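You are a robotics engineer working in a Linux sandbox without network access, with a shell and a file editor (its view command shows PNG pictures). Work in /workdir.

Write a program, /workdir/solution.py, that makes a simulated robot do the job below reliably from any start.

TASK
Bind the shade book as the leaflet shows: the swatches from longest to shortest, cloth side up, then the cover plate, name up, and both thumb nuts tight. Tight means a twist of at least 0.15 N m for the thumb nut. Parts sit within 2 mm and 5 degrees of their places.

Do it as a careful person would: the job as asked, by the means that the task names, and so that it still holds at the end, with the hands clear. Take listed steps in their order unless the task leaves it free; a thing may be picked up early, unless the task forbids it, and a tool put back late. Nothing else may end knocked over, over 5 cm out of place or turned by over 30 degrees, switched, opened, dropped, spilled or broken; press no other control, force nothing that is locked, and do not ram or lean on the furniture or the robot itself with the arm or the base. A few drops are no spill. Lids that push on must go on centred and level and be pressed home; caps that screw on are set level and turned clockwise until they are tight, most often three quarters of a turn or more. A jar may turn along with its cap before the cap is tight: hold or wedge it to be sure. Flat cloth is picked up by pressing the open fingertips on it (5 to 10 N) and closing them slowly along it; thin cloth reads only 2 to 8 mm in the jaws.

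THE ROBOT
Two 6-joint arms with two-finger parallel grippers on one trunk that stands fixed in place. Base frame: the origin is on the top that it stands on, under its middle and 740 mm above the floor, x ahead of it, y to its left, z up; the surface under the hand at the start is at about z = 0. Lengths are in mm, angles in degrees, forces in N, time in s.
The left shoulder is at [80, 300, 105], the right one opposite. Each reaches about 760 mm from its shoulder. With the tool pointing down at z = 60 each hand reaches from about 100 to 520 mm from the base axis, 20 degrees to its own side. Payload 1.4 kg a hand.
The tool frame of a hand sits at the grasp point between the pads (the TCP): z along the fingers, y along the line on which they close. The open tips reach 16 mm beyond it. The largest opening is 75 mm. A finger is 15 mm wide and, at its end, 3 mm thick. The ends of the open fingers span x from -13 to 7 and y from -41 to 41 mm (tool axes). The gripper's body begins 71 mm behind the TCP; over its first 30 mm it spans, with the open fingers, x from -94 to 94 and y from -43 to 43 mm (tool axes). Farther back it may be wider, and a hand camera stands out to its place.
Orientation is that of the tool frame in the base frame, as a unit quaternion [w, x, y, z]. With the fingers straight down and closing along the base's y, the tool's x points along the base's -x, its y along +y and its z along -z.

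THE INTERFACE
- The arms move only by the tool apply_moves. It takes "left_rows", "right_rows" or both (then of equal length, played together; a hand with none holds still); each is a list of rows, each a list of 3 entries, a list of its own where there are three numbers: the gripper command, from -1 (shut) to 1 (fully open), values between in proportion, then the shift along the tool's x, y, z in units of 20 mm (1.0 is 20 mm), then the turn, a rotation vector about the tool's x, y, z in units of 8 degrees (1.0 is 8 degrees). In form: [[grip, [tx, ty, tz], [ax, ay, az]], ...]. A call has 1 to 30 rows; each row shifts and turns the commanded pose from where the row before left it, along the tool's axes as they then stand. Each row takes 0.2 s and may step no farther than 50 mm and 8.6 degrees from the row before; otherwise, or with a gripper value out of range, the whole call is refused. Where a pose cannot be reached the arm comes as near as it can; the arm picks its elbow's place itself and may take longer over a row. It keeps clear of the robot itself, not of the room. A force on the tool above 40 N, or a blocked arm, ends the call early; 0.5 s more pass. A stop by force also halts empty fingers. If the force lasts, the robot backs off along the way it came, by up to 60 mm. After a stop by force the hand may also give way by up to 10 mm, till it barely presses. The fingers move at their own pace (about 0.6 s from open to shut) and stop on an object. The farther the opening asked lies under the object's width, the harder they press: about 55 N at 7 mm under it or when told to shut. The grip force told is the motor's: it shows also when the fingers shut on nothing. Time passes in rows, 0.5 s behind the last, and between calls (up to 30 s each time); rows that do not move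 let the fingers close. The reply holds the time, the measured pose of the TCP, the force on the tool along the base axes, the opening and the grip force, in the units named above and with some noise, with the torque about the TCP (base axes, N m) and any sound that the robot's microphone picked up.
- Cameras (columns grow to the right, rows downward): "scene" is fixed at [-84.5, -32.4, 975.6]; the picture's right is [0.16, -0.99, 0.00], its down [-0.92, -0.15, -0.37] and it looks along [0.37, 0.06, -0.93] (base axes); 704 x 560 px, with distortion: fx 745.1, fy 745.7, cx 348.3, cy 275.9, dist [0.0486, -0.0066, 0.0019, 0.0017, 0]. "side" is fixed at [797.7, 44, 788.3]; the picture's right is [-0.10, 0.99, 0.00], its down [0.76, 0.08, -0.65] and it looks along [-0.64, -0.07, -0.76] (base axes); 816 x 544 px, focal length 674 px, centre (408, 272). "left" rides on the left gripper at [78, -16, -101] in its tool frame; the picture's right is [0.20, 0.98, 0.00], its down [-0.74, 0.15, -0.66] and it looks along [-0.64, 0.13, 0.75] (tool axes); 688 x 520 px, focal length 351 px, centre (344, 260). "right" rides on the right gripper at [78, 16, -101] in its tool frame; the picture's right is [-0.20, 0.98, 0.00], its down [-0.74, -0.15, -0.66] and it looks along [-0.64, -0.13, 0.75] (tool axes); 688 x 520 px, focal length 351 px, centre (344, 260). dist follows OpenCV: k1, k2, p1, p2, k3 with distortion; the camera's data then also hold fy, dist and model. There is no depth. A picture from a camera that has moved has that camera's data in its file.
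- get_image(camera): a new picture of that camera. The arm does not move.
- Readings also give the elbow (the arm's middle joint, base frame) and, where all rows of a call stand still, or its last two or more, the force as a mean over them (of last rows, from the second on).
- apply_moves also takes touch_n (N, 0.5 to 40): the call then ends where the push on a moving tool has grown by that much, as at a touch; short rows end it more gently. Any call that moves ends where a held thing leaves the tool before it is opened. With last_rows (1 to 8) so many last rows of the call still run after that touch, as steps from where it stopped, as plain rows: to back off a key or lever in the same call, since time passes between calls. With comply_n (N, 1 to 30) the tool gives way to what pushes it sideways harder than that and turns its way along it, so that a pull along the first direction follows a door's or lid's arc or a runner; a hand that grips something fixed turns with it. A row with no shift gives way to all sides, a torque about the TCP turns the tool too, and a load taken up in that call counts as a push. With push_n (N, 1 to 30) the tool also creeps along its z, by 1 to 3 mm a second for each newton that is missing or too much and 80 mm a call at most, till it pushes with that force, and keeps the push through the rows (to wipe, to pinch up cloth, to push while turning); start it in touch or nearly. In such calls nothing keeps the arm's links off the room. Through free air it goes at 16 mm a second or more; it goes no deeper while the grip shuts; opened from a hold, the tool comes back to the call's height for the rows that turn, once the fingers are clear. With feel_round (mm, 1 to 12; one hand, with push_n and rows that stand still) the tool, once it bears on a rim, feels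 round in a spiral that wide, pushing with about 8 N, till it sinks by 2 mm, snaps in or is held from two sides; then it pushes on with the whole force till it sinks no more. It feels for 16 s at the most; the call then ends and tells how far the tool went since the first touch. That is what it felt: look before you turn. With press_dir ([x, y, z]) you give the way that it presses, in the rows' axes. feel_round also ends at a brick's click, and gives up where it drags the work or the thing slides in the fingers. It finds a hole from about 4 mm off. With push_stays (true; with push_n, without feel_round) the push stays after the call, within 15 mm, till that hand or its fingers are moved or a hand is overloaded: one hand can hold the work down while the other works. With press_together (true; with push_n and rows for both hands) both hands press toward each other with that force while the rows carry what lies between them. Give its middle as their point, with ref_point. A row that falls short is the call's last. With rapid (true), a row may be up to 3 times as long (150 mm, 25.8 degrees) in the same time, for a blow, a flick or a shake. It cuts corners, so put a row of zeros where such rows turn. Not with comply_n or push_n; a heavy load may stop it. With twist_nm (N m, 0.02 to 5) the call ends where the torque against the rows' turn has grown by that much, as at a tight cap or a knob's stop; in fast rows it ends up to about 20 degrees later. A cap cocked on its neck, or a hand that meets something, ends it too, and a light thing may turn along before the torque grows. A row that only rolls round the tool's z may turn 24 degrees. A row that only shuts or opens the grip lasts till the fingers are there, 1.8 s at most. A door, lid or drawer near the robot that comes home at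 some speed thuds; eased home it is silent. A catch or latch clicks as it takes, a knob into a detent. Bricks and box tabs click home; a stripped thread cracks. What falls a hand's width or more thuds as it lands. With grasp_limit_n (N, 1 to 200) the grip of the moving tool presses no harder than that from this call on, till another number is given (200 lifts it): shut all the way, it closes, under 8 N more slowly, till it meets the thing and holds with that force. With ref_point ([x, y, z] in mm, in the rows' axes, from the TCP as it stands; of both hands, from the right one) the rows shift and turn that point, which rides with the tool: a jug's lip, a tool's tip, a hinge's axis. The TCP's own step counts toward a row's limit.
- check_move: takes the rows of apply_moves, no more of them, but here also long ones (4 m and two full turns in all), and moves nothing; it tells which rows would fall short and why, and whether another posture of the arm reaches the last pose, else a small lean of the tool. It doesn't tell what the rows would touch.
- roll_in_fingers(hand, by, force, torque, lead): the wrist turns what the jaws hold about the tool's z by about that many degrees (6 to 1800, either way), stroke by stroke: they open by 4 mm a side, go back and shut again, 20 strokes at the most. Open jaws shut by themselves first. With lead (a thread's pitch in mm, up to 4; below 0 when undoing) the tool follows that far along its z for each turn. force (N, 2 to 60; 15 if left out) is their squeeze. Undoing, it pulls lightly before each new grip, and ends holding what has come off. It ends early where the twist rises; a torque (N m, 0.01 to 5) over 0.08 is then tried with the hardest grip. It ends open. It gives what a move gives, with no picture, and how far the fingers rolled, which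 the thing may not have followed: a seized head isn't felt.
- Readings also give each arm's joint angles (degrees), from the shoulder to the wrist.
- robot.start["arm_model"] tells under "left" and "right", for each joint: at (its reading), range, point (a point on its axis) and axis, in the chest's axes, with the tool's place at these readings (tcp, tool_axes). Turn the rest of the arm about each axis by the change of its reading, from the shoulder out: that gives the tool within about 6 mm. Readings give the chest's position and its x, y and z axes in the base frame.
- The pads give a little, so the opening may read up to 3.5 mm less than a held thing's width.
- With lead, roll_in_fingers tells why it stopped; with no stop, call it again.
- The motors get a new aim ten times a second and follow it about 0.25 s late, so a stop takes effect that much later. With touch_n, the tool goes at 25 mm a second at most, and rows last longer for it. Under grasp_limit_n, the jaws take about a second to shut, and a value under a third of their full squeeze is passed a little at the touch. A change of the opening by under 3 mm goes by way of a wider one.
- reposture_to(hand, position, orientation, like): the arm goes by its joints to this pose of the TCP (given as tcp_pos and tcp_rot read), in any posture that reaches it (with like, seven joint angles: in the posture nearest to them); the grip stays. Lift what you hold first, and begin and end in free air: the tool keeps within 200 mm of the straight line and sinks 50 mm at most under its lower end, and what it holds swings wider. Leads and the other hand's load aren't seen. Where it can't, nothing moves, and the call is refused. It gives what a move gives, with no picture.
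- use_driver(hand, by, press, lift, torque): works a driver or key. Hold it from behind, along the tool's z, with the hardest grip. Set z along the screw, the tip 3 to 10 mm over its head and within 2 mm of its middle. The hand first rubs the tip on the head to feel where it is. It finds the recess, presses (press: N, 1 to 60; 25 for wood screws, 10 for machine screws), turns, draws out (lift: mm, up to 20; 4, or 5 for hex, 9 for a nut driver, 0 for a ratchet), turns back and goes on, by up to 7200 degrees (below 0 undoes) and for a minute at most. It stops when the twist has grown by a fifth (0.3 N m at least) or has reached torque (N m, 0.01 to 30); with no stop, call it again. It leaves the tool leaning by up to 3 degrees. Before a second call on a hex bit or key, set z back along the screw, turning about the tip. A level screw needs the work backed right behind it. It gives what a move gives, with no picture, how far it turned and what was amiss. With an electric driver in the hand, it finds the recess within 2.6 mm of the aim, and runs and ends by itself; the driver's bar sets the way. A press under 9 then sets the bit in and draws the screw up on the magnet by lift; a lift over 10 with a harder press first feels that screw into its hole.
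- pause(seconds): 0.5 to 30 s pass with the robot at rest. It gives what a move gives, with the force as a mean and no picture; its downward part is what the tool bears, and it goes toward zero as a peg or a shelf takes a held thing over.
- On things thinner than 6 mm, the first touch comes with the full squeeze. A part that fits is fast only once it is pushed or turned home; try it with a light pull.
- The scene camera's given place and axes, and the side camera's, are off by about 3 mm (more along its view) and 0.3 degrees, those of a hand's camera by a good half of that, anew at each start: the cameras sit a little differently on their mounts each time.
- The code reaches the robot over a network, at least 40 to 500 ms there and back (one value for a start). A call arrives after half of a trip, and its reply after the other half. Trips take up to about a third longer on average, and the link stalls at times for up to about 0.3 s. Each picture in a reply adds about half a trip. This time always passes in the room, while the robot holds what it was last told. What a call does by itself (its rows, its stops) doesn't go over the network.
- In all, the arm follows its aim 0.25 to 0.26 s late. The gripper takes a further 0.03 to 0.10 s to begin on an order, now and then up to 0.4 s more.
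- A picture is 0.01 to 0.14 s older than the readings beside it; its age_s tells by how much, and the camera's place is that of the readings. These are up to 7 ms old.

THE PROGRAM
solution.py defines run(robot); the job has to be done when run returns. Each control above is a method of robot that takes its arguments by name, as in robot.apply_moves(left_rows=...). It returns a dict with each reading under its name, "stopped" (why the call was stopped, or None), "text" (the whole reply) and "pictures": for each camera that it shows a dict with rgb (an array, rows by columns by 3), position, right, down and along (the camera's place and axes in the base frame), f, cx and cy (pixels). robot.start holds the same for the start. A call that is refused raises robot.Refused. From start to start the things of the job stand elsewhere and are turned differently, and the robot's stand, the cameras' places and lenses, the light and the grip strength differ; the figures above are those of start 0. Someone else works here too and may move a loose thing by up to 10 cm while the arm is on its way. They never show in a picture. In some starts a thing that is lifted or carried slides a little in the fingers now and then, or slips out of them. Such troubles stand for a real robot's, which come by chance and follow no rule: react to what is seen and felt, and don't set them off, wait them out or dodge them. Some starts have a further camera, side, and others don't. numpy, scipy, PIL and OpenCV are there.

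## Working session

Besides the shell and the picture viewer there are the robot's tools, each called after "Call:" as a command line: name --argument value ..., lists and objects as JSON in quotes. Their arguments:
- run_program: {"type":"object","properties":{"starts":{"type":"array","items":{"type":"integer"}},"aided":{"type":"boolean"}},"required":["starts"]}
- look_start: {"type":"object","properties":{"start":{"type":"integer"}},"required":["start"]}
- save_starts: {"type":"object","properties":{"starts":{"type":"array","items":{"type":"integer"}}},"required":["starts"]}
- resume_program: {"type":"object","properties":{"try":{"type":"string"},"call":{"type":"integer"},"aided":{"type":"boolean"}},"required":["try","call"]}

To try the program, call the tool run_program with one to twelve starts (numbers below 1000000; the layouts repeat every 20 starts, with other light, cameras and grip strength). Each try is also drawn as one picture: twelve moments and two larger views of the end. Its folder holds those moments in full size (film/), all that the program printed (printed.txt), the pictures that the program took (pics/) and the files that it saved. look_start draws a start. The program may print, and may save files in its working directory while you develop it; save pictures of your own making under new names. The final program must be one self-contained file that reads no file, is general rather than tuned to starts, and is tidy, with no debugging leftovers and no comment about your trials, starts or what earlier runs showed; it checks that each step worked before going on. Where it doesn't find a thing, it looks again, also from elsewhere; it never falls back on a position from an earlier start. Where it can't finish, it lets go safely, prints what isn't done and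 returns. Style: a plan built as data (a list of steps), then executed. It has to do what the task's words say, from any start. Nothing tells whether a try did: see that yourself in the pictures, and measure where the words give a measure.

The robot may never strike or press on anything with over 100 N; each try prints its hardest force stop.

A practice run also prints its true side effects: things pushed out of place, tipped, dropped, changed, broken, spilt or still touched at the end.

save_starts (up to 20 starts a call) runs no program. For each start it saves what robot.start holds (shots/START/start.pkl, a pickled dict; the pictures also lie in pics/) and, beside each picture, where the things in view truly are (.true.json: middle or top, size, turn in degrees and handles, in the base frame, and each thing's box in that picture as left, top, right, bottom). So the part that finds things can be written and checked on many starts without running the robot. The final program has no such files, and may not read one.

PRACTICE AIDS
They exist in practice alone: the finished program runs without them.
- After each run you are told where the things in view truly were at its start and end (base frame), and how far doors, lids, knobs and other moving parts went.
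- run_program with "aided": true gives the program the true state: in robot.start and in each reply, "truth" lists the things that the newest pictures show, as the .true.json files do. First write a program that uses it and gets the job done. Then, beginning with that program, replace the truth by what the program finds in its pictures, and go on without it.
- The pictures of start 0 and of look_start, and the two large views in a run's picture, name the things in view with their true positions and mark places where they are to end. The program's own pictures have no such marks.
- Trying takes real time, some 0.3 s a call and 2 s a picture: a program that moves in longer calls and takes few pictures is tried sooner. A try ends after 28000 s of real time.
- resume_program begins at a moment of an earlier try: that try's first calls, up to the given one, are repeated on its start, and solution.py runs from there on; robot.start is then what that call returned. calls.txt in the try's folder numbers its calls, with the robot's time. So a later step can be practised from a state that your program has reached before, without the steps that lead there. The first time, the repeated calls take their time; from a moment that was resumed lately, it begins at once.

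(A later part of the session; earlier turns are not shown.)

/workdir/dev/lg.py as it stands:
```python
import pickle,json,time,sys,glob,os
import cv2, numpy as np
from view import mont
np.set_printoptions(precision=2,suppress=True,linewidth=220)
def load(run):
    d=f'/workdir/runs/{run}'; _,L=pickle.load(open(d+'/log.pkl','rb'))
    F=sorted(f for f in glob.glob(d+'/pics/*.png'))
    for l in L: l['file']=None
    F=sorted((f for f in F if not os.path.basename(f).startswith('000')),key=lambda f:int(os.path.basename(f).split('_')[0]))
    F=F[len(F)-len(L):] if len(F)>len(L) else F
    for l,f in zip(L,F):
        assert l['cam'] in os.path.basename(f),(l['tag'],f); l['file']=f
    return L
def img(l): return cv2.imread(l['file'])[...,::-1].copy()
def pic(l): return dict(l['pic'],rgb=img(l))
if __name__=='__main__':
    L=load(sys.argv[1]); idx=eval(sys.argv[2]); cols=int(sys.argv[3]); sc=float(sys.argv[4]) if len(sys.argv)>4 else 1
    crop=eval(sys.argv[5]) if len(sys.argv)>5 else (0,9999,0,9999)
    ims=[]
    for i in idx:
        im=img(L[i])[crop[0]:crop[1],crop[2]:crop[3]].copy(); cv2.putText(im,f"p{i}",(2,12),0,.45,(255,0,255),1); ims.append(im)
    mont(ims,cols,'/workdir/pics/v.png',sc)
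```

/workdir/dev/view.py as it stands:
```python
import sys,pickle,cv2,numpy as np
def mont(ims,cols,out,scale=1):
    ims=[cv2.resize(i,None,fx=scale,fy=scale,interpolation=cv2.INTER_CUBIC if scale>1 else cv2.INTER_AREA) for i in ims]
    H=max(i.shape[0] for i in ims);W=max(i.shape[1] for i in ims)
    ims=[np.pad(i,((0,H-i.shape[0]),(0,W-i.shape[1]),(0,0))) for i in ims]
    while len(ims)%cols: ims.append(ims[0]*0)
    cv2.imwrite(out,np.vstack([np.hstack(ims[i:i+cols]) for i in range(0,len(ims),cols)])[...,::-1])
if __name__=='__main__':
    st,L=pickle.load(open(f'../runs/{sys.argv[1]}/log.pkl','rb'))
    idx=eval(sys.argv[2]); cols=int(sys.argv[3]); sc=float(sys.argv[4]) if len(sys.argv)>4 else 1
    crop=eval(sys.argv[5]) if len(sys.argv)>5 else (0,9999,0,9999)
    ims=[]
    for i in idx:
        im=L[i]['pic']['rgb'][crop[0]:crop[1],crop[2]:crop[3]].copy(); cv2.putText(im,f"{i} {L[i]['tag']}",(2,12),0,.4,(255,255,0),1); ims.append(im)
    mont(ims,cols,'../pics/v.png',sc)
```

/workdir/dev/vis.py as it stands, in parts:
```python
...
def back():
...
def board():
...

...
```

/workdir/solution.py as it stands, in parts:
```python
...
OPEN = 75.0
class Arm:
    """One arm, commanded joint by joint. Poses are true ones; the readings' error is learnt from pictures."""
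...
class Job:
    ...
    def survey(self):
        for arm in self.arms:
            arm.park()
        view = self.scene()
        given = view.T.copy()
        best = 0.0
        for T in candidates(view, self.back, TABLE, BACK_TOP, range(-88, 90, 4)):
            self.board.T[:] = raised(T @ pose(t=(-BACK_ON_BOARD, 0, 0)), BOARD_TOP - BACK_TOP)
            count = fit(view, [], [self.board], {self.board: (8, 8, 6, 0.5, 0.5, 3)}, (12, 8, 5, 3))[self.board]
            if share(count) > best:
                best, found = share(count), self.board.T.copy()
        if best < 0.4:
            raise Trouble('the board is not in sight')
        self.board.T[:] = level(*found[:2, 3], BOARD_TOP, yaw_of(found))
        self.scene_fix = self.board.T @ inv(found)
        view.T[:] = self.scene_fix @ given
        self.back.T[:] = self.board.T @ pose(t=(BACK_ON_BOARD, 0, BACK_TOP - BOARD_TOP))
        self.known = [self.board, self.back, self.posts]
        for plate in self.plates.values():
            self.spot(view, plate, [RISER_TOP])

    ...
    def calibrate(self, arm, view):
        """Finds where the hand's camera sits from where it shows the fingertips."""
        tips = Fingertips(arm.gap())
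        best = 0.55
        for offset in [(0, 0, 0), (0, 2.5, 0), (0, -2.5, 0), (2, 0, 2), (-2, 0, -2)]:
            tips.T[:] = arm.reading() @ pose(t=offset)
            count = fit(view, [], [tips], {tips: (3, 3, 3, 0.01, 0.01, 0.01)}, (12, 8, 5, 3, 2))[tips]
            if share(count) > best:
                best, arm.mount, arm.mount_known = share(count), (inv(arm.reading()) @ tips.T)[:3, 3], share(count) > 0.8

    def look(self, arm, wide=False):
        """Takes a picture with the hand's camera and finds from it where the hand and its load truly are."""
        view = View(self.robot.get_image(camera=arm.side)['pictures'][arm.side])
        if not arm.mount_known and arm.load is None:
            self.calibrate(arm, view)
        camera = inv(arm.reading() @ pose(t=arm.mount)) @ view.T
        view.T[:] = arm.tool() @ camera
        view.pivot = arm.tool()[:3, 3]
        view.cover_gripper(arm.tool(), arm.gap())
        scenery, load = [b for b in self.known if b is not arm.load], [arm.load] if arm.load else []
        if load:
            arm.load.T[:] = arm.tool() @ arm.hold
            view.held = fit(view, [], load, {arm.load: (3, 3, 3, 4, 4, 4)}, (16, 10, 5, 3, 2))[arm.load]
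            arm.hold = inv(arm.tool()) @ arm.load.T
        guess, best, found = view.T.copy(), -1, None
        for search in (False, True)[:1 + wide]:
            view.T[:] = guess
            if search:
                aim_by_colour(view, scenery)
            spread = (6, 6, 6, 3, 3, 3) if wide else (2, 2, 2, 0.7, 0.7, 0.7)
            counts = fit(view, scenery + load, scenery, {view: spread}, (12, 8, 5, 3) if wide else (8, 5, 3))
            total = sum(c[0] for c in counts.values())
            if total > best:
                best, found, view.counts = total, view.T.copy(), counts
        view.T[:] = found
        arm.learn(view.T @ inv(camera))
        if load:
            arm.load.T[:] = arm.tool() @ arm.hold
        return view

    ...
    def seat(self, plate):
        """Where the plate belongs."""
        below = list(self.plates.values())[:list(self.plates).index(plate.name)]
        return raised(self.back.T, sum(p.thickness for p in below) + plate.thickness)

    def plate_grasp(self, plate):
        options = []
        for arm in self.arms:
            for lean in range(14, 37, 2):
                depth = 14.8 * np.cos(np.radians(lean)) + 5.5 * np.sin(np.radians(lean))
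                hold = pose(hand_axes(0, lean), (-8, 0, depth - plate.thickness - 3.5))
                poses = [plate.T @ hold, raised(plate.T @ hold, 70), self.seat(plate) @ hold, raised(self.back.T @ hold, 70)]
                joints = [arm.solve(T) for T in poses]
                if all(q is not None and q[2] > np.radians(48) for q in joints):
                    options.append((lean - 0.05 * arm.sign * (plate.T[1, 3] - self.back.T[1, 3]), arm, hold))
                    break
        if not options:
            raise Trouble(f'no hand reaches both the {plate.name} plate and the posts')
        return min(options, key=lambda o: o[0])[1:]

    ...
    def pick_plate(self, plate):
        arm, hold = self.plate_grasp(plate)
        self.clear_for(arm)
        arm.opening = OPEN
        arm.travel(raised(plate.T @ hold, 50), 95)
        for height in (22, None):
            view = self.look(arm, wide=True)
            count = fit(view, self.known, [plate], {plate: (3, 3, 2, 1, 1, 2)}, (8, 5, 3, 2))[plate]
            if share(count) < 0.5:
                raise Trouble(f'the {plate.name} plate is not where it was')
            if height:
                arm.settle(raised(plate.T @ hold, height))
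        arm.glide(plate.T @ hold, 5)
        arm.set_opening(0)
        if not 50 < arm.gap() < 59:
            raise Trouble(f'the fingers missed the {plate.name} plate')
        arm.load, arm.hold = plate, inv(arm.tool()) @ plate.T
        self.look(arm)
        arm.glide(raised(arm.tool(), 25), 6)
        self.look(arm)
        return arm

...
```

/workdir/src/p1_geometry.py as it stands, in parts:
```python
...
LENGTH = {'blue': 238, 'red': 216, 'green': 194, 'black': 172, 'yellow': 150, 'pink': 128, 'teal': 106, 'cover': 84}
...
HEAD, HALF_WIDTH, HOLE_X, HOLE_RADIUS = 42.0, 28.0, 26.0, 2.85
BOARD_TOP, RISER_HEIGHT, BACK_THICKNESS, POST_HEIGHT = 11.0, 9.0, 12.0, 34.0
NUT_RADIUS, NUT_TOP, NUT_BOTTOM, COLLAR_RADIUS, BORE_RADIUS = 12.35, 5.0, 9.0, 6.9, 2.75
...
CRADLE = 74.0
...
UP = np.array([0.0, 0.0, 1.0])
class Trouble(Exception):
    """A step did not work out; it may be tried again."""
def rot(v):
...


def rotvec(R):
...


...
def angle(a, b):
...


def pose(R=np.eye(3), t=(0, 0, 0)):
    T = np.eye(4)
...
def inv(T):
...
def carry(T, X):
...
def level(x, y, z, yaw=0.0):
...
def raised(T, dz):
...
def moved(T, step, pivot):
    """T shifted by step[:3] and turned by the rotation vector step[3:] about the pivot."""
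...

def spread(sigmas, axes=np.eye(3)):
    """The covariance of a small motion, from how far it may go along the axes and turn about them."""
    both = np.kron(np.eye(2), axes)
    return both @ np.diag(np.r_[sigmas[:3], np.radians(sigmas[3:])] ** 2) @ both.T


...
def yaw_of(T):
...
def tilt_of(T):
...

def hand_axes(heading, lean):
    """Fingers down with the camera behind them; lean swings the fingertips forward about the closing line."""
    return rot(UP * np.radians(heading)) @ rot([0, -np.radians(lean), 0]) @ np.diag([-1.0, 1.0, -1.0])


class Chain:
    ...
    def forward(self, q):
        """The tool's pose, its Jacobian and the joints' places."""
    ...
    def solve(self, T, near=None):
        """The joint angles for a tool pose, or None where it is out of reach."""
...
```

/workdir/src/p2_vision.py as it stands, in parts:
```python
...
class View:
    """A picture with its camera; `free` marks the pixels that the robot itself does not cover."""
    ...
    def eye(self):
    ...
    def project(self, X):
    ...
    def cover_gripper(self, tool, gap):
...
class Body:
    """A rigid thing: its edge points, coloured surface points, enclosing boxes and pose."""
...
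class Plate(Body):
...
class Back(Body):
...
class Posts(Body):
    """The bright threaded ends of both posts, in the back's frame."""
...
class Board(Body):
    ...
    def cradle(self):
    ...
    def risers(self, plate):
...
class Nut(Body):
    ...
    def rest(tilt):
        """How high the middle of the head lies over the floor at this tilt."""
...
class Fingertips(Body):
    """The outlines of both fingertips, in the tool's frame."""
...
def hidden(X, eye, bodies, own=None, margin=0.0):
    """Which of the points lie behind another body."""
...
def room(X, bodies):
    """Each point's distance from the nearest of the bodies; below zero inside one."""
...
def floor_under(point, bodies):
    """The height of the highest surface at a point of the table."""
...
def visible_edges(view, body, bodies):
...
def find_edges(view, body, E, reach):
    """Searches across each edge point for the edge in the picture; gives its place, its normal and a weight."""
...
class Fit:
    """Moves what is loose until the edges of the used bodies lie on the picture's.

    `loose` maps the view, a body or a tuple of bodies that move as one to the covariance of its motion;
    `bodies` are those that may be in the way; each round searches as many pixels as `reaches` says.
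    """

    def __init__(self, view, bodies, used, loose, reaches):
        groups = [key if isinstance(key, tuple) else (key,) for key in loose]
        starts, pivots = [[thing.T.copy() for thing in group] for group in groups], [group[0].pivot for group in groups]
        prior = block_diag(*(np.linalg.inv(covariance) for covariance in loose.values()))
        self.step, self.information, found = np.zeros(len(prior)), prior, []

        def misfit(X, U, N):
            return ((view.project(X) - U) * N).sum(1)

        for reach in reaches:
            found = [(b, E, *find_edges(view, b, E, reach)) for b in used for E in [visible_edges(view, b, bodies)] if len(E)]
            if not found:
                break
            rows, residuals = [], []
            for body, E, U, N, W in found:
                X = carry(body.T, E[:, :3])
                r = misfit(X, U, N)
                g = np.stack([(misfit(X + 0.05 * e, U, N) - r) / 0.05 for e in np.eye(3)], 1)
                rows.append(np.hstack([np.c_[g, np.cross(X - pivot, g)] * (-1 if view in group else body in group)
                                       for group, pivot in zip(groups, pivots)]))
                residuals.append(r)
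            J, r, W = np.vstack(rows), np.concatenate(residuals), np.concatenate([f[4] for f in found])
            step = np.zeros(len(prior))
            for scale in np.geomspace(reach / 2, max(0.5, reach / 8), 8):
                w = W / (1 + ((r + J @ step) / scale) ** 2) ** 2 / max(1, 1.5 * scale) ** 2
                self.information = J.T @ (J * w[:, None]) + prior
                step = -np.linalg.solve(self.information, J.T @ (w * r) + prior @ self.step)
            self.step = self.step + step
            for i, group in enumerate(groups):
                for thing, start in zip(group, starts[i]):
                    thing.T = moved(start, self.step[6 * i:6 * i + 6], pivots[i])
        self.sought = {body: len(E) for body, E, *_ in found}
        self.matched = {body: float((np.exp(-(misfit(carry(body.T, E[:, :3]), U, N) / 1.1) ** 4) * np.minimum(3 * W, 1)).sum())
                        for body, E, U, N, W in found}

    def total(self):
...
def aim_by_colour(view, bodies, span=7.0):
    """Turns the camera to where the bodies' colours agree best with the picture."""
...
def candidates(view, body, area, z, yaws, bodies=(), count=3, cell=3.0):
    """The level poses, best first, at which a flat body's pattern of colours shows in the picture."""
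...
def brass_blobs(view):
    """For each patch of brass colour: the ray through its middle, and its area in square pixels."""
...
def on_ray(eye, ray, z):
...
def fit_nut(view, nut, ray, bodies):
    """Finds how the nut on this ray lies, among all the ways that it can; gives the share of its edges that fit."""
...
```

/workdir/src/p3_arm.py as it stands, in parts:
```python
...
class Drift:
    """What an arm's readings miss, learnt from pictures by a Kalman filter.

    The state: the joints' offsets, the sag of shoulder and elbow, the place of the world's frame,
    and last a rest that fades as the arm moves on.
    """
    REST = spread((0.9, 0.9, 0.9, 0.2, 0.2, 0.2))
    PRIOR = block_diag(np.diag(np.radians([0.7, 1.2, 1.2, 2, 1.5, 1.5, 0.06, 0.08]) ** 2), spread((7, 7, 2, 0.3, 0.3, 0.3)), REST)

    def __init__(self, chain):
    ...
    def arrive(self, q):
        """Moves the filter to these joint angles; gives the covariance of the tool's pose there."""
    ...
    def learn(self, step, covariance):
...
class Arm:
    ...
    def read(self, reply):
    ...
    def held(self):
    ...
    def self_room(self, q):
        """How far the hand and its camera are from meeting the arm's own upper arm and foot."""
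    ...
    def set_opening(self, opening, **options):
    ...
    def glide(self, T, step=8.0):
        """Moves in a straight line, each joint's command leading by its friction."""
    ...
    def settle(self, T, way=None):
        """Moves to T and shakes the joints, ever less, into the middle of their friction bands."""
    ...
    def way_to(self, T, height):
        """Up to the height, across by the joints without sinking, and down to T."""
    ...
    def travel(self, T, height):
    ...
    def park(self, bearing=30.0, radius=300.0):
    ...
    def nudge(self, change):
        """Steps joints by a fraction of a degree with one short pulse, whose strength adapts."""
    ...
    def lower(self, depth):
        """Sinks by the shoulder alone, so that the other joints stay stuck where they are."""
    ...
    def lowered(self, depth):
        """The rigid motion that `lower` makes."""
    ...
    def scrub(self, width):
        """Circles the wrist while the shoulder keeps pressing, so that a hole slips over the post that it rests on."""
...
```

```bash
cd /workdir/src; python3 - <<'EOF'
s=open('p2_vision.py').read()
s=s.replace('''    `bodies` are those that may be in the way; each round searches as many pixels as `reaches` says.
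    """

    def __init__(self, view, bodies, used, loose, reaches):''','''    `bodies` are those that may be in the way; each round searches as many pixels as `reaches` says.
    `step` is a motion to begin with, and afterwards the one found.
    """

    def __init__(self, view, bodies, used, loose, reaches, step=0.0):''')
s=s.replace('''        self.step, self.information, found = np.zeros(len(prior)), prior, []

        def misfit(X, U, N):
            return ((view.project(X) - U) * N).sum(1)

''','''        self.step, self.information, found = np.zeros(len(prior)), prior, []

        def misfit(X, U, N):
            return ((view.project(X) - U) * N).sum(1)

        def advance(step):
            self.step = self.step + step
            for i, group in enumerate(groups):
                for thing, start in zip(group, starts[i]):
                    thing.T = moved(start, self.step[6 * i:6 * i + 6], pivots[i])

        advance(step)
''')
s=s.replace('''            self.step = self.step + step
            for i, group in enumerate(groups):
                for thing, start in zip(group, starts[i]):
                    thing.T = moved(start, self.step[6 * i:6 * i + 6], pivots[i])
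        self.sought''','''            advance(step)
        self.sought''')
open('p2_vision.py','w').write(s)
s=open('p1_geometry.py').read()
s=s.replace('''def spread(sigmas''','''def motion(A, B, pivot):
    """The step that moves A to B."""
    M = B @ inv(A)
    return np.r_[carry(M, pivot) - pivot, rotvec(M[:3, :3])]


def spread(sigmas''')
s=s.replace('''def hand_axes(''','''def bearing_of(v):
    return float(np.degrees(np.arctan2(v[1], v[0])))


def hand_axes(''')
open('p1_geometry.py','w').write(s)
EOF
cat > p4_job.py <<'EOF'


# ---------------------------------------------------------------- the job

TABLE = (40.0, 640.0, -560.0, 560.0)
TRAVEL_HEIGHT = 98.0
NUT_PINCH = np.array([-0.5, 0.0, 10.5])  # where a nut's head sits between the pads
POSTS = {'far': HOLE_X, 'near': -HOLE_X}


def hand_outline(opening):
    """Points on the hand, in the tool's frame, and the room that each should keep."""
    points = []
    for z in (14.7, 11, 7, 2, -4, -10, -20, -30, -40, -52):
        thickness, far = np.interp(-z, (-14.7, 8, 52), (2.7, 7, 36)), -6.3 - 0.82 * (14.7 - z)
        points += [(x, side * (opening / 2 + y), z) for x in np.linspace(far, 6, 5) for y in (0, thickness) for side in (-1, 1)]
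    points += [(x, y, z) for x, z in ((-94, -71), (-45, -71), (10, -71), (94, -88)) for y in (-43, 0, 43)]
    points = np.array(points)
    return points, np.interp(-points[:, 2], (-14.7, 0, 60), (1.2, 3, 9))


def pinching(point, heading, lean):
    R = hand_axes(heading, lean)
    return pose(R, point - R @ NUT_PINCH)


def lean_for(hold):
    """The lean at which the hand holds its load upright."""
    return float(np.degrees(np.arctan2(-hold[0, 2], -hold[2, 2])))


class Job:
    def __init__(self, robot):
        self.robot = robot
        self.arms = [Arm(robot, side, robot.start) for side in ('right', 'left')]
        self.board, self.back, self.posts = Board(), Back(), Posts()
        self.plates = {name: Plate(name) for name in LENGTH}
        self.fixtures = Body('table and trunk', [], [], [[-300, -900, -50, 900, 900, 0], [-45, -45, 0, 45, 45, 900]])
        self.leaflet = Body('leaflet', [], [], [[0, -245, 0, 20, 245, 320]])
        self.known, self.stack, self.loose_nuts, self.mounted = [], [], [], {}
        self.scene_fix = np.eye(4)

    # -- looking

    def picture(self, camera):
        return View(self.robot.get_image(camera=camera)['pictures'][camera])

    def overview(self, bearing=30.0):
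        """The scene camera's picture, with the arms out of the way."""
        for arm in self.arms:
            if not arm.parked or bearing != 30:
                arm.park(bearing)
        view = self.picture('scene')
        view.T = self.scene_fix @ view.T
        return view

    def lay_out(self, T):
        self.board.T = T
        self.back.T = self.posts.T = self.board.cradle()
        self.leaflet.T = T @ pose(rot([0, np.radians(28), 0]), (172, 0, -BOARD_TOP))
        for plate in self.plates.values():
            plate.T = self.board.risers(plate)

    def survey(self):
        view, plates = self.overview(), list(self.plates.values())
        best, found = 0.45, None
        for T in candidates(view, self.back, TABLE, BOARD_TOP + BACK_THICKNESS, range(-88, 90, 4)):
            self.lay_out(T @ pose(t=(-CRADLE, 0, -BACK_THICKNESS)))
            things = (self.board, *plates)
            for reaches in ((10, 7, 4), (4, 3, 2)):
                share = Fit(view, things, things, {things: spread((6, 6, 4, 0.3, 0.3, 2))}, reaches).share()
            if share > best:
                best, found = share, self.board.T
        if found is None:
            raise Trouble('the board is not in sight')
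        self.lay_out(level(*found[:2, 3], BOARD_TOP, yaw_of(found)))
        self.scene_fix = self.board.T @ inv(found) @ self.scene_fix
        view.T = self.board.T @ inv(found) @ view.T
        self.known = [self.board, self.back, self.posts]
        shares = Fit(view, [], plates, {view: spread((0.1, 0.1, 0.1, 0.01, 0.01, 0.01))}, (3, 2))
        self.known += [plate for plate in plates if shares.share(plate) > 0.55]
        note('survey', best, self.board.T[:3, 3], yaw_of(self.board.T), [round(shares.share(p), 2) for p in plates])

    def spot(self, view, plate):
        """Searches the whole picture for a plate."""
        best, found = 0.4, None
        for floor in (BOARD_TOP + RISER_HEIGHT, BOARD_TOP, 0, 40):
            for T in candidates(view, plate, TABLE, floor + plate.thickness, range(0, 360, 6), count=4):
                plate.T = T
                fit = Fit(view, self.known, [plate], {plate: spread((4, 4, 3, 3, 3, 4))}, (6, 4, 3, 2))
                score = fit.total() / len(plate.edges) + 0.02 * np.cos(np.radians(yaw_of(plate.T) - yaw_of(self.back.T)))
                if score > best:
                    best, found = score, plate.T
        if found is not None:
            plate.T = found
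            self.known.append(plate)
        return found is not None

    def find_plate(self, plate):
        if not any(self.spot(self.overview(bearing), plate) for bearing in (30, 50, 5)):
            raise Trouble(f'the {plate.name} plate is not in sight')

    def calibrate(self, arm, view):
        """Finds where the hand's camera sits from where it shows the fingertips."""
        tips, best = Fingertips(arm.gap), 0.55
        for offset in [(0, 0, 0), (0, 2.5, 0), (0, -2.5, 0), (2, 0, 2), (-2, 0, -2)]:
            tips.T = arm.reading @ pose(t=offset)
            share = Fit(view, [], [tips], {tips: spread((3, 3, 3, 0.01, 0.01, 0.01))}, (12, 8, 5, 3, 2)).share()
            if share > best:
                best, arm.camera, arm.calibrated = share, inv(tips.T) @ view.T, share > 0.75

    def look(self, arm):
        """Takes a picture with the hand's camera and finds from it where the hand and its load truly are."""
        view = self.picture(arm.side)
        arm.reading = view.T @ inv(arm.nominal_camera)
        if not arm.calibrated and arm.gap > 60:
            self.calibrate(arm, view)
        doubt = arm.drift.arrive(arm.joints)
        view.T, view.pivot = arm.tool() @ arm.camera, arm.tool()[:3, 3]
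        view.cover_gripper(arm.tool(), arm.gap)
        if arm.load:
            self.see_load(arm, view)
        guess, scenery = view.T, [body for body in self.known if body is not arm.load]
        fit = Fit(view, self.known, scenery, {view: doubt}, (8, 5, 3, 2))
        if not arm.located or (fit.share() < 0.45 and sum(fit.sought.values()) > 150):
            view.T = guess
            aim_by_colour(view, scenery)
            Fit(view, self.known, scenery, {view: spread((6, 6, 6, 3, 3, 3))}, (12, 8, 5))
            step, view.T = motion(guess, view.T, view.pivot), guess
            wider = Fit(view, self.known, scenery, {view: doubt}, (5, 3, 2), step)
            if wider.total() > max(90, fit.total()):
                fit = wider
        view.sure = fit.share() > 0.45 and fit.total() > (20 if arm.located else 90)
        view.fit = fit
        if view.sure:
            arm.drift.learn(fit.step, np.linalg.inv(fit.information))
            arm.located = True
        view.T = arm.tool() @ arm.camera
        if arm.load:
            arm.load.T = arm.held()
        return view

    def see_load(self, arm, view):
        """Finds how the load lies in the fingers."""
        load, tool = arm.load, arm.tool()
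        close = (0.4, 0.3, 0.4, 0.5, 1, 0.5) if isinstance(load, Nut) else (3, 1, 3, 3, 4, 2)
        trials = [(close, 0, 0)] + [((3, 1, 3, 3, 6, 2), dx, turn) for dx in (0, -7, 7) for turn in (0, -10, 10, -22, 22)]
        best, found = 0.0, None
        for sigmas, dx, turn in trials:
            load.T = moved(tool @ arm.hold, np.r_[tool[:3, 0] * dx, tool[:3, 1] * np.radians(turn)], carry(tool, NUT_PINCH))
            share = Fit(view, [], [load], {load: spread(sigmas, tool[:3, :3])}, (12, 8, 5, 3, 2)).share()
            if share > best:
                best, found = share, load.T
            if best > 0.75:
                break
        view.held = best
        if best < 0.45:
            raise Trouble(f'the {load.name} is not seen in the fingers')
        load.T, arm.hold = found, inv(tool) @ found

    def refit_book(self, view):
        """The back has some play in its cradle: finds where it lies now."""
        book = (self.back, self.posts, *self.stack, *self.mounted.values())
        Fit(view, self.known, self.known, {view: spread((0.5, 0.5, 0.5, 0.1, 0.1, 0.1)),
                                           book: spread((0.7, 0.7, 0.01, 0.01, 0.01, 0.25))}, (4, 3, 2))
        note('book', (inv(self.board.cradle()) @ self.back.T)[:3, 3], yaw_of(self.back.T) - yaw_of(self.board.T))

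    # -- both kinds of parts

    def clear_for(self, arm):
        for other in self.arms:
            if other is not arm and not other.parked:
                other.park()

    def miss(self, arm, goal, span):
        """How far the load will be from the goal once it is lowered to it: x, y, and the turn as a length."""
        T = arm.lowered(arm.held()[2, 3] - goal[2, 3]) @ arm.held()
        return np.r_[goal[:2, 3] - T[:2, 3], np.radians((yaw_of(goal) - yaw_of(T) + 180) % 360 - 180) * span]

    def trim(self, arm, goal, span):
        """Brings the load over the goal by small steps of the wrist."""
        for _ in range(6):
            error = self.miss(arm, goal, span)
            if np.hypot(*error[:2]) + abs(error[2]) < 0.35:
                return
            T, J, _ = arm.chain.forward(arm.joints)
            lever = (T @ arm.hold)[:3, 3] - T[:3, 3]
            J = np.vstack([(J[:3] + np.cross(J[3:].T, lever).T)[:2], J[5] * (span or 100)])[:, 3:]
            arm.nudge(np.r_[0, 0, 0, np.linalg.solve(J.T @ J + 100 * np.eye(3), J.T @ error)])

    def align(self, arm, goal, span):
        """Hovers with the load over the goal, so that lowering it takes it there."""
        for _ in range(6):
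            view = self.look(arm)
            error, height = self.miss(arm, goal, span), arm.held()[2, 3] - goal[2, 3]
            off = np.hypot(*error[:2]) + abs(error[2])
            note('hover', error, height, np.degrees(rotvec(arm.held()[:3, :3])))
            if not view.sure:
                raise Trouble('the board is not seen from over the posts')
            if off > 5 or tilt_of(arm.lowered(height) @ arm.held()) > 3 or height < 2:
                arm.settle(inv(arm.lowered(14)) @ goal @ inv(arm.hold))
                continue
            self.trim(arm, goal, span)
            if off < 1.2:
                return

    # -- plates

    def seat(self, plate):
        """Where the plate belongs."""
        below = list(self.plates.values())[:list(self.plates).index(plate.name)]
        return raised(self.back.T, sum(p.thickness for p in below) + plate.thickness)

    def plate_grasp(self, plate):
        options = []
        for arm in self.arms:
            for lean in range(14, 37, 2):
                depth = 14.8 * np.cos(np.radians(lean)) + 5.5 * np.sin(np.radians(lean))
                hold = pose(hand_axes(0, lean), (-8, 0, depth - plate.thickness - 3.5))
                poses = [plate.T @ hold, raised(plate.T @ hold, 70), self.seat(plate) @ hold, raised(self.back.T @ hold, 70)]
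                joints = [arm.solve(T) for T in poses]
                if all(q is not None and q[2] > np.radians(48) and arm.self_room(q) > 5 for q in joints):
                    options.append((lean - 0.05 * arm.sign * (plate.T[1, 3] - self.back.T[1, 3]), arm, hold))
                    break
        if not options:
            raise Trouble(f'no hand reaches both the {plate.name} plate and the posts')
        return min(options, key=lambda o: o[0])[1:]

    def pick_plate(self, plate):
        if plate not in self.known:
            self.find_plate(plate)
        arm, hold = self.plate_grasp(plate)
        self.clear_for(arm)
        arm.opening = OPEN
        height = 26 if arm.located else 55
        arm.travel(raised(plate.T @ hold, height), TRAVEL_HEIGHT)
        for _ in range(3):
            view = self.look(arm)
            if Fit(view, self.known, [plate], {plate: spread((3, 3, 1.5, 1, 1, 2))}, (8, 5, 3, 2)).share() < 0.5:
                self.known.remove(plate)
                raise Trouble(f'the {plate.name} plate is not where it was')
            off = (plate.T @ hold - arm.tool())[:3, 3]
            if np.hypot(*off[:2]) < 5 and off[2] > -36:
                break
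            arm.settle(raised(plate.T @ hold, 26))
        arm.glide(plate.T @ hold, 6)
        arm.hold = inv(arm.tool()) @ plate.T
        arm.set_opening(0)
        if not 50 < arm.gap < 59:
            self.known.remove(plate)
            raise Trouble(f'the fingers missed the {plate.name} plate')
        arm.load, arm.hold[1, 3] = plate, 0
        return arm

    def thread_plate(self, arm, plate):
        meet = raised(self.back.T, POST_HEIGHT + plate.thickness - 1)
        arm.travel(raised(meet, 16) @ inv(arm.hold), TRAVEL_HEIGHT)
        self.align(arm, meet, HOLE_X)
        arm.lower(arm.held()[2, 3] - meet[2, 3] + 11)
        for width in (0.8, 1.6, 2.6, None):
            note('in', (inv(meet) @ arm.held())[:3, 3], np.degrees(rotvec(arm.held()[:3, :3])))
            if arm.held()[2, 3] < meet[2, 3] - 4:
                break
            if not width:
                raise Trouble(f'the {plate.name} plate did not go on the posts')
            arm.scrub(width)
        arm.glide(raised(self.seat(plate), 3) @ inv(arm.hold), 5)
        note('down', (inv(self.seat(plate)) @ arm.held())[:3, 3], np.degrees(rotvec(arm.held()[:3, :3])))
        arm.load = None
        arm.set_opening(OPEN)
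        arm.glide(raised(arm.tool(), TRAVEL_HEIGHT - arm.tool()[2, 3]), 14)
        plate.T = self.seat(plate)
        view = self.look(arm)
        share = Fit(view, self.known, [plate], {plate: spread((3, 3, 3, 2, 2, 2))}, (8, 5, 3, 2)).share()
        off = (inv(self.seat(plate)) @ plate.T)[:3, 3]
        note('placed', share, off, np.degrees(rotvec(plate.T[:3, :3])))
        if share < 0.5 or np.hypot(*off[:2]) > 3 or off[2] > 2.5:
            self.known.remove(plate)
            raise Trouble(f'the {plate.name} plate does not lie in its place')
        plate.T = self.seat(plate)
        self.stack.append(plate)
        self.refit_book(view)

    def bind(self, name):
        plate = self.plates[name]
        self.thread_plate(self.pick_plate(plate), plate)

    # -- nuts

    def post_tip(self, post):
        return carry(self.back.T, [POSTS[post], 0, POST_HEIGHT])

    def nut_rays(self, view):
        """The rays to those brass patches that may be loose nuts, with the places that they point at."""
        yellow, found = self.plates['yellow'], []
        for ray, area in brass_blobs(view):
            point = on_ray(view.eye, ray, NUT_BOTTOM)
            point = on_ray(view.eye, ray, floor_under(point, [self.board, self.back, *self.stack]) + NUT_BOTTOM)
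            size = area * (np.linalg.norm(point - view.eye) / view.f[0]) ** 2
            on_yellow = on_ray(view.eye, ray, yellow.T[2, 3] + 0.2)[None]
            if (120 < size < 1400 and TABLE[0] < point[0] < TABLE[1] and TABLE[2] < point[1] < TABLE[3]
                    and not hidden(point[None], view.eye, [self.leaflet])[0] and room(on_yellow, [yellow])[0] > 1
                    and all(np.linalg.norm(np.cross(self.post_tip(post) - view.eye, ray)) > 14 for post in POSTS)):
                found.append((ray, point, size))
        return found

    def find_nuts(self):
        self.known = [body for body in self.known if body not in self.loose_nuts]
        self.loose_nuts = []
        for bearing in (30, 50, 5):
            for _, point, size in sorted(self.nut_rays(self.overview(bearing)), key=lambda f: abs(f[2] - 520)):
                note('nut spot', point, size)
                if len(self.loose_nuts) + len(self.mounted) < 2:
                    self.loose_nuts.append(Nut())
                    self.loose_nuts[-1].T = level(*point)
            if self.loose_nuts:
                return
        raise Trouble('no loose nut is in sight')

    def hand_room(self, tool, opening, but=None):
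        points, margins = hand_outline(opening)
        around = [body for body in (*self.known, *self.loose_nuts, self.fixtures, self.leaflet) if body is not but]
        return (room(carry(tool, points), around) - margins).min()

    def sweep(self, arm, post, lean):
        """The headings between which the hand can turn a nut on this post."""
        tip = self.post_tip(post)
        bearing, ends = bearing_of(tip[:2] - arm.chain.foot), []
        for sign in (1, -1):
            q, end = None, None
            for turn in range(0, 100, 10):
                q = arm.solve(pinching(tip + UP * 14, bearing + sign * turn, lean), q)
                if q is None or q[2] < np.radians(42):
                    break
                end = bearing + sign * turn
            if end is None:
                return None
            ends.append(end)
        return ends

    def turner(self, post):
        """The arm and the lean that suit this post best, and the leans at which each arm reaches it."""
        options, leans = [], {arm: [] for arm in self.arms}
        for arm in self.arms:
            for lean in (15, 20, 25, 30):
                ends = self.sweep(arm, post, lean)
                if ends:
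                    options.append((ends[0] - ends[1] - lean, arm, lean))
                    leans[arm].append(lean)
        if not options:
            raise Trouble(f'no hand reaches the {post} post')
        note('turner', post, [(round(o[0] + o[2]), o[1].side, o[2]) for o in options])
        return (*max(options, key=lambda o: o[0])[1:], leans)

    def nut_grasp(self, nut, leans):
        """The best way to take the nut: the arm, the tool's pose, the opening, and whether it can go straight to the post."""
        point, axis, tilt, options = nut.T[:3, 3], nut.T[:3, 2], tilt_of(nut.T), []
        for arm in self.arms:
            bearing = bearing_of(point[:2] - arm.chain.foot)
            flat = abs(tilt - 90) > 78
            for heading in bearing + np.arange(-105, 106, 15) if flat else bearing_of(axis) + np.array([0, 180]):
                for lean in range(-35, 36, 5):
                    tool = pinching(point, heading, lean)
                    left = max(0.0, abs(lean_for(inv(tool) @ nut.T)) - 35)
                    direct = tilt < 12 and lean in leans[arm]
                    cost = (0 if direct else 100) + 4 * left + 0.5 * abs(lean - 5) + 0.1 * abs((heading - bearing + 180) % 360 - 180)
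                    if np.linalg.norm(point[:2] - arm.chain.foot) < 560 and (left < 30 or left < tilt - 60):
                        options.append((cost, arm, tool, direct))
        ranked = []
        for cost, arm, tool, direct in sorted(options, key=lambda o: o[0]):
            if len(ranked) > 5 and cost > sorted(r[0] for r in ranked)[5]:
                break
            for opening in (44, 35):
                free = self.hand_room(raised(tool, 1), opening, nut)
                joints = [arm.solve(raised(tool, dz)) for dz in (0, 30, TRAVEL_HEIGHT - tool[2, 3])] if free > 0 else [None]
                if all(q is not None and q[2] > np.radians(42) for q in joints):
                    own = min(arm.self_room(q) for q in joints)
                    if own > -6:
                        ranked.append((cost + 44 - opening + 10 * max(0, 2 - free) + 6 * max(0, 18 - own), arm, tool, opening, direct))
                    break
        for cost, arm, tool, opening, direct in sorted(ranked, key=lambda r: r[0])[:12]:
            self.clear_for(arm)
            if arm.reaches(arm.way_to(tool, TRAVEL_HEIGHT)):
                note('grasp', cost, arm.side, tool[:3, 3], lean_for(inv(tool)), yaw_of(tool) + 180, opening, direct, tilt)
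                return arm, tool, opening, direct
        raise Trouble('no hand can get at the nut')

    def see_nut(self, arm, nut):
        view = self.look(arm)
        rays = [(np.linalg.norm(point - nut.T[:3, 3]), ray) for ray, point, _ in self.nut_rays(view)]
        if not rays or fit_nut(view, nut, min(rays, key=lambda r: r[0])[1], self.known) < 0.55:
            self.loose_nuts = []
            raise Trouble('the nut is not where it was')
        note('nut', nut.T[:3, 3], tilt_of(nut.T), bearing_of(nut.T[:3, 2]))

    def pick_nut(self, nut, leans):
        for _ in range(4):
            arm, tool, arm.opening, direct = self.nut_grasp(nut, leans)
            planned = nut.T
            arm.travel(raised(tool, 30), max(tool[2, 3] + 30, TRAVEL_HEIGHT * (np.linalg.norm((tool - arm.tool())[:2, 3]) > 30)))
            self.see_nut(arm, nut)
            if angle(planned[:3, 2], nut.T[:3, 2]) < 12 and np.linalg.norm((nut.T - planned)[:3, 3]) < 5:
                break
        tool[:3, 3] += (nut.T - planned)[:3, 3]
        arm.glide(tool, 6)
        arm.hold = inv(arm.tool()) @ nut.T
        arm.set_opening(0)
        if not 20 < arm.gap < 28:
            self.loose_nuts = []
            raise Trouble('the fingers missed the nut')
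        arm.hold = pose(hand_axes(0, lean_for(arm.hold)).T, arm.hold[:3, 3] * [1, 0, 1])
        arm.load = nut
        self.loose_nuts.remove(nut)
        self.known.append(nut)
        self.look(arm)
        return arm, direct

    def set_down(self, arm, nut):
        """Stands the nut on a free spot of the board, where either hand can take it."""
        lean = np.clip(lean_for(arm.hold), -35, 35)
        around = [body for body in (*self.known, *self.loose_nuts) if body is not nut]
        spots = carry(self.board.T, [(x, y, 16) for x in range(-120, 121, 15) for y in range(-285, 286, 15)])
        ring = [34 * np.array([np.cos(a), np.sin(a), -0.3]) for a in np.arange(16) * np.pi / 8]
        spots = [p for p in spots if room(p + np.vstack([ring, np.multiply(ring, [0.5, 0.5, 1])]), around).min() > 4]
        for spot in sorted(spots, key=lambda p: max(abs(np.linalg.norm(p[:2] - a.chain.foot) - 300) for a in self.arms)):
            for turn in (0, -40, 40, -80, 80):
                tool = pose(hand_axes(bearing_of(spot[:2] - arm.chain.foot) + turn, lean))
                tool[:3, 3] = spot * [1, 1, 0] + UP * (BOARD_TOP + Nut.rest(tilt_of(tool @ arm.hold))) - (tool @ arm.hold)[:3, 3]
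                joints = [arm.solve(raised(tool, dz)) for dz in (0, TRAVEL_HEIGHT - tool[2, 3])]
                if (all(q is not None and q[2] > np.radians(45) and arm.self_room(q) > 20 for q in joints)
                        and self.hand_room(raised(tool, 3), 44, nut) > 0):
                    arm.travel(raised(tool, 22), TRAVEL_HEIGHT)
                    self.look(arm)
                    tool[2, 3] += BOARD_TOP + Nut.rest(tilt_of(tool @ arm.hold)) - (tool @ arm.hold)[2, 3]
                    arm.glide(raised(tool, -2.5), 5)
                    note('set down', arm.held()[:3, 3], tilt_of(arm.held()))
                    nut.T, arm.load = level(*arm.held()[:2, 3], BOARD_TOP + NUT_BOTTOM), None
                    self.known.remove(nut)
                    self.loose_nuts.append(nut)
                    arm.set_opening(44)
                    arm.glide(raised(arm.tool(), 32), 8)
                    return self.see_nut(arm, nut)
        raise Trouble('there is no free spot for the nut')

    def fetch_nut(self, post, leans):
        """Ends with a nut held upright in a hand that reaches the post."""
        if not self.loose_nuts:
            self.find_nuts()
        nut = self.loose_nuts[0]
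        for _ in range(5):
            arm, direct = self.pick_nut(nut, leans)
            if direct:
                return arm
            self.set_down(arm, nut)
        raise Trouble('the nut does not come to stand upright')

    def offer_nut(self, arm, post):
        tip = self.post_tip(post)
        meet = level(*tip + UP * (NUT_BOTTOM - 1), bearing_of(tip[:2] - arm.chain.foot))
        arm.hold = pose(hand_axes(0, lean_for(arm.hold)).T, arm.hold[:3, 3])
        arm.travel(raised(meet, 16) @ inv(arm.hold), TRAVEL_HEIGHT + 8)
        self.align(arm, meet, 0)
        arm.lower(arm.held()[2, 3] - meet[2, 3] + 8)
        note('nut in', (inv(meet) @ arm.held())[:3, 3], tilt_of(arm.held()))
        return meet
EOF
cat > dbg.py <<'EOF'


# ---- dev only
import pickle as _pk, traceback as _tb, time as _time
np.set_printoptions(precision=2, suppress=True, linewidth=200)
_LOG=[]; _OUT=open('out.txt','w'); _N=[0]; _LAST={}; _MOVES=[]
def note(*a):
    print(f'[{_N[0]}|p{len(_LOG)-1}|{_LAST.get("r",{}).get("t",0):.0f}s]',*[round(float(x),2) if isinstance(x,float) else x for x in a],file=_OUT,flush=True)
class _Spy:
    def __init__(s,r): s.r=r; s.Refused=r.Refused; s.start=r.start
    def __getattr__(s,n):
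        f=getattr(s.r,n)
        def g(**k):
            o=f(**k); _N[0]+=1
            if n=='get_image':
                p=dict(o['pictures'][k['camera']],rgb=None); _LOG.append(dict(tag=str(_N[0]),cam=k['camera'],pic=p,truth=o.get('truth'),r=_LAST.get('r')))
            elif 'left_tcp_pos' in o:
                _LAST['r']={a:b for a,b in o.items() if a not in('pictures','text','truth')}
                _MOVES.append((_N[0],n,k,_LAST['r']))
                if o.get('stopped'): note('STOP',n,o['stopped'])
                extra=[l for l in o['text'].split('\n') if not l.startswith(('left','right','chest','t:','stopped','truth'))]
                if extra: note('TEXT',extra)
            elif 'short' in o.get('text',''): note('CHECK',o['text'][-150:])
            return o
        return g
_look=Job.look
def _look2(self,arm,*a,**k):
    _cur=len(_LOG)
    try: v=_look(self,arm,*a,**k)
    finally:
        if len(_LOG)>_cur: _LOG[-1].update(T=arm.tool()@arm.camera,bodies=[(b.name,b.T.copy()) for b in self.known],tool=arm.tool(),load=arm.load.name if arm.load else None,hold=arm.hold.copy(),camera=arm.camera,gap=arm.gap)
    f=v.fit; sd=np.sqrt(np.diag(np.linalg.inv(f.information)))[:3]
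    note('  look',arm.side[0],'' if v.sure else 'UNSURE',arm.tool()[:3,3].round(1),'d',f.step[:3].round(1),np.degrees(f.step[3:]).round(1),'sd',sd.round(2),' '.join(f'{b.name[:3]}{f.matched[b]:.0f}/{n}' for b,n in f.sought.items() if n>8),
         *(['held',v.held,inv(arm.hold)[:3,3].round(1) if not isinstance(arm.load,Nut) else arm.hold[:3,3].round(1),round(lean_for(arm.hold),1),'gap',arm.gap] if arm.load else []))
    return v
Job.look=_look2
def _bodies(job): return [job.board,job.back,job.posts,job.leaflet,*job.plates.values()]
def checkpoint(job,label=''):
    nuts=list({id(b):b for b in [*job.known,*job.loose_nuts,*job.mounted.values(),*[a.load for a in job.arms]] if isinstance(b,Nut)}.values())
    B=_bodies(job)+nuts; ix=lambda b:None if b is None else [id(x) for x in B].index(id(b))
    st=dict(_START[0]); st['pictures']={c:dict(p,rgb=np.zeros((2,2,3))) for c,p in st['pictures'].items()}
    _pk.dump(dict(start=st,T=[b.T for b in B],known=[ix(b) for b in job.known],stack=[ix(b) for b in job.stack],loose=[ix(b) for b in job.loose_nuts],mounted={k:ix(b) for k,b in job.mounted.items()},fix=job.scene_fix,n=_N[0],
        arms=[({k:v for k,v in vars(a).items() if k not in('robot','chain','drift','load')},{k:v for k,v in vars(a.drift).items() if k!='chain'},ix(a.load)) for a in job.arms]),open(f'state_{_N[0]}.pkl','wb'))
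    note('CHECKPOINT',_N[0],label)
def restore(robot,path):
    S=_pk.load(open(path,'rb')); robot.start=_START[0]=S['start']; job=Job(robot); B=_bodies(job); B+=[Nut() for _ in S['T'][len(B):]]; _N[0]=S['n']
    for b,T in zip(B,S['T']): b.T=T
    job.known,job.stack,job.loose_nuts=([B[i] for i in S[k]] for k in('known','stack','loose')); job.mounted={k:B[i] for k,i in S['mounted'].items()}; job.scene_fix=S['fix']
    for a,(v,d,l) in zip(job.arms,S['arms']): vars(a).update(v); vars(a.drift).update(d); a.load=None if l is None else B[l]
    return job
_run=run; _START=[None]
def run(robot):
    t=_time.time(); _START[0]=robot.start
    try: _run(_Spy(robot))
    except Exception: _tb.print_exc(file=_OUT); print('CRASH',_tb.format_exc()[-200:])
    note('real',_time.time()-t,'cpu',_time.process_time())
    _pk.dump((_MOVES,_LOG),open('log.pkl','wb'))
EOF
cat > ../dev/off.py <<'EOF'
from lg import *
exec(''.join(open(f).read() for f in sorted(glob.glob('/workdir/src/p[0-9]_*.py'))))
def note(*a): print(*[round(float(x),2) if isinstance(x,float) else x for x in a])
def overlay(v,bodies,used,k=1):
    im=cv2.resize(v.rgb.astype(np.uint8),None,fx=k,fy=k,interpolation=cv2.INTER_CUBIC)
    for b in used:
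        E=visible_edges(v,b,bodies)
        if len(E):
            U,N,W=find_edges(v,b,E,3); u=v.project(carry(b.T,E[:,:3])); r=np.abs(((u-U)*N).sum(1))
            for p,w,rr in zip(u,W,r): cv2.circle(im,tuple(((p+.5)*k-.5).round().astype(int).tolist()),1,(0,255,0) if w>.2 and rr<1.1 else (255,0,0),-1)
    return im
EOF
cd ../dev; cat > u7.py <<'EOF'
from off import *
class R:
    def get_image(s,camera): return s.start
Arm.park=lambda s,b=0:None
for s in eval(sys.argv[1]):
    r=R(); r.start=pickle.load(open(f'../shots/{s}/start.pkl','rb')); j=Job(r); t=time.time(); j.survey()
    T=json.load(open(f'../shots/{s}/pics/000_scene.true.json'))['things']
    B=level(*[x for x in T if 'board' in x['name']][0]['centre'][:2],11); G=B@inv(j.board.T)
    print(s,round(time.time()-t,1),(j.board.T-B)[:2,3],[(carry(G,p).round(),round(z)) for _,p,z in j.nut_rays(j.overview())],[x['centre'] for x in T if 'nut' in x['name']])
EOF
python3 u7.py "range(20)" | sed 's/array//g'
```

```text
survey 0.76 [286.65  19.3   11.  ] -0.03 [0.97, 0.97, 0.99, 0.96, 0.98, 1.0, 1.0, 0.99]
0 1.4 [ -3.35 -10.7 ] [(([ 283., -316.,    9.]), 312), (([ 133., -218.,   20.]), 503)] [[132.0, -217.0, 18.0], [282.0, -314.0, 12.0]]
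survey 0.74 [293.21 -18.08  11.  ] -0.08 [0.96, 0.86, 0.98, 0.9, 0.95, 0.97, 0.97, 0.98]
1 1.4 [3.21 1.92] [(([ 270., -364.,    9.]), 456)] [[270.0, -364.0, 7.0], [184.0, -398.0, 7.0]]
survey 0.65 [339.38  75.84  11.  ] 0.2 [0.99, 0.49, 0.99, 0.77, 0.98, 0.99, 0.99, 0.99]
2 1.4 [-0.62 -4.16] [(([ 401., -294.,    9.]), 442), (([ 254., -276.,    9.]), 468)] [[401.0, -294.0, 7.0], [254.0, -276.0, 7.0]]
survey 0.7 [342.59 -15.29  11.  ] 0.22 [0.99, 0.75, 0.97, 0.9, 0.93, 0.96, 0.98, 0.73]
3 1.8 [2.59 4.71] [(([ 334., -397.,    9.]), 444), (([ 198., -363.,    9.]), 405)] [[197.0, -362.0, 9.0], [334.0, -397.0, 7.0]]
survey 0.71 [346.62 -20.34  11.  ] -0.05 [0.97, 0.81, 0.98, 0.87, 0.94, 0.97, 0.99, 0.74]
4 1.8 [ 6.62 -0.34] [(([ 279., -370.,    9.]), 464), (([ 182., -365.,    9.]), 479)] [[182.0, -365.0, 7.0], [279.0, -370.0, 7.0]]
survey 0.69 [335.49  78.34  11.  ] -0.0 [0.98, 0.54, 0.99, 0.83, 0.97, 0.99, 0.98, 0.99]
5 1.5 [-4.51 -1.66] [(([ 162., -199.,    9.]), 467), (([ 158., -258.,    9.]), 499)] [[161.0, -198.0, 7.0], [158.0, -257.0, 7.0]]
survey 0.73 [331.43 -20.28  11.  ] 0.14 [0.99, 0.87, 0.98, 0.89, 0.95, 0.98, 0.99, 0.58]
6 1.2 [-8.57 -0.28] [(([ 208., -395.,    9.]), 487), (([ 154., -144.,    9.]), 393)] [[208.0, -395.0, 7.0], [154.0, -143.0, 7.0]]
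survey 0.73 [339.61  23.65  11.  ] -0.05 [0.99, 0.86, 0.99, 0.99, 0.99, 0.99, 0.99, 0.79]
7 1.3 [-0.39 -6.35] [(([ 211., -224.,   20.]), 457), (([165.,  -6.,   9.]), 216)] [[164.0, -6.0, 12.0], [211.0, -223.0, 18.0]]
survey 0.73 [339.51  80.45  11.  ] 0.15 [0.99, 0.71, 0.99, 0.86, 0.98, 0.99, 0.99, 0.99]
8 1.5 [-0.49  0.45] [(([ 318., -268.,    9.]), 499), (([ 258., -219.,   20.]), 519)] [[258.0, -219.0, 18.0], [317.0, -268.0, 7.0]]
survey 0.72 [342.93 -18.18  11.  ] -0.09 [0.97, 0.85, 0.99, 0.95, 0.99, 0.99, 0.97, 0.61]
9 1.5 [2.93 1.82] [(([ 273., -386.,    9.]), 475), (([164., -54.,   9.]), 373)] [[165.0, -54.0, 7.0], [273.0, -385.0, 7.0]]
survey 0.74 [339.63  77.19  11.  ] 0.19 [0.98, 0.75, 0.99, 0.9, 0.96, 0.98, 0.98, 1.0]
10 1.5 [-0.37 -2.81] [(([143., -77.,   9.]), 385), (([ 195., -227.,   20.]), 464)] [[195.0, -226.0, 18.0], [143.0, -77.0, 7.0]]
survey 0.75 [337.36 -25.04  11.  ] -0.18 [0.99, 0.93, 0.98, 0.95, 0.98, 1.0, 0.99, 0.91]
11 1.3 [-2.64 -5.04] [(([ 323., -295.,   20.]), 496), (([ 162., -107.,    9.]), 414)] [[161.0, -107.0, 7.0], [323.0, -294.0, 18.0]]
survey 0.73 [337.18  84.99  11.  ] 0.25 [0.99, 0.79, 0.98, 0.87, 0.96, 0.99, 0.97, 1.0]
12 1.2 [-2.82  4.99] [(([ 261., -270.,    9.]), 543), (([ 151., -168.,    9.]), 494)] [[261.0, -269.0, 7.0], [150.0, -168.0, 7.0]]
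survey 0.76 [339.03 -23.77  11.  ] 0.07 [0.95, 0.94, 0.98, 0.96, 0.97, 0.99, 0.98, 0.8]
13 1.4 [-0.97 -3.77] [(([ 142., -313.,    9.]), 165), (([ 148., -164.,    9.]), 382)] [[148.0, -163.0, 7.0], [137.0, -314.0, 7.0]]
survey 0.72 [334.95 -10.47  11.  ] -0.41 [0.94, 0.85, 0.99, 0.96, 0.97, 0.97, 0.98, 0.15]
14 1.6 [-5.05  9.53] [(([ 151., -305.,    9.]), 449), (([ 220., -397.,    9.]), 451)] [[220.0, -396.0, 7.0], [151.0, -304.0, 7.0]]
survey 0.7 [332.32 -16.05  11.  ] -0.27 [0.98, 0.75, 0.98, 0.87, 0.95, 0.98, 0.97, 0.64]
15 1.2 [-7.68  3.95] [(([ 462., -381.,    9.]), 246), (([ 146., -229.,    9.]), 347)] [[461.0, -384.0, 7.0], [146.0, -228.0, 7.0]]
survey 0.72 [340.01  35.74  11.  ] 0.29 [0.93, 0.78, 0.99, 0.97, 0.98, 0.99, 0.97, 0.99]
16 1.8 [0.01 5.74] [(([ 339., -244.,   20.]), 418), (([ 250., -311.,    9.]), 384)] [[339.0, -244.0, 18.0], [249.0, -310.0, 9.0]]
survey 0.71 [337.15 -15.29  11.  ] 0.24 [0.98, 0.76, 0.98, 0.86, 0.97, 0.98, 1.0, 0.72]
17 1.5 [-2.85  4.71] [(([ 227., -392.,    9.]), 469), (([ 146., -322.,    9.]), 465)] [[227.0, -392.0, 7.0], [146.0, -322.0, 7.0]]
survey 0.68 [340.02 -26.53  11.  ] -0.24 [0.97, 0.96, 0.98, 0.97, 0.97, 0.98, 0.96, 0.31]
18 1.4 [ 0.02 -6.53] [(([ 172., -376.,    9.]), 398)] [[171.0, -375.0, 7.0], [475.0, -362.0, 9.0]]
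survey 0.63 [336.34  79.08  11.  ] 0.2 [0.93, 0.24, 0.97, 0.77, 0.96, 0.99, 0.95, 1.0]
19 1.4 [-3.66 -0.92] [(([ 316., -259.,    9.]), 264), (([ 186., -215.,   20.]), 371)] [[185.0, -214.0, 18.0], [315.0, -259.0, 11.0]]
```

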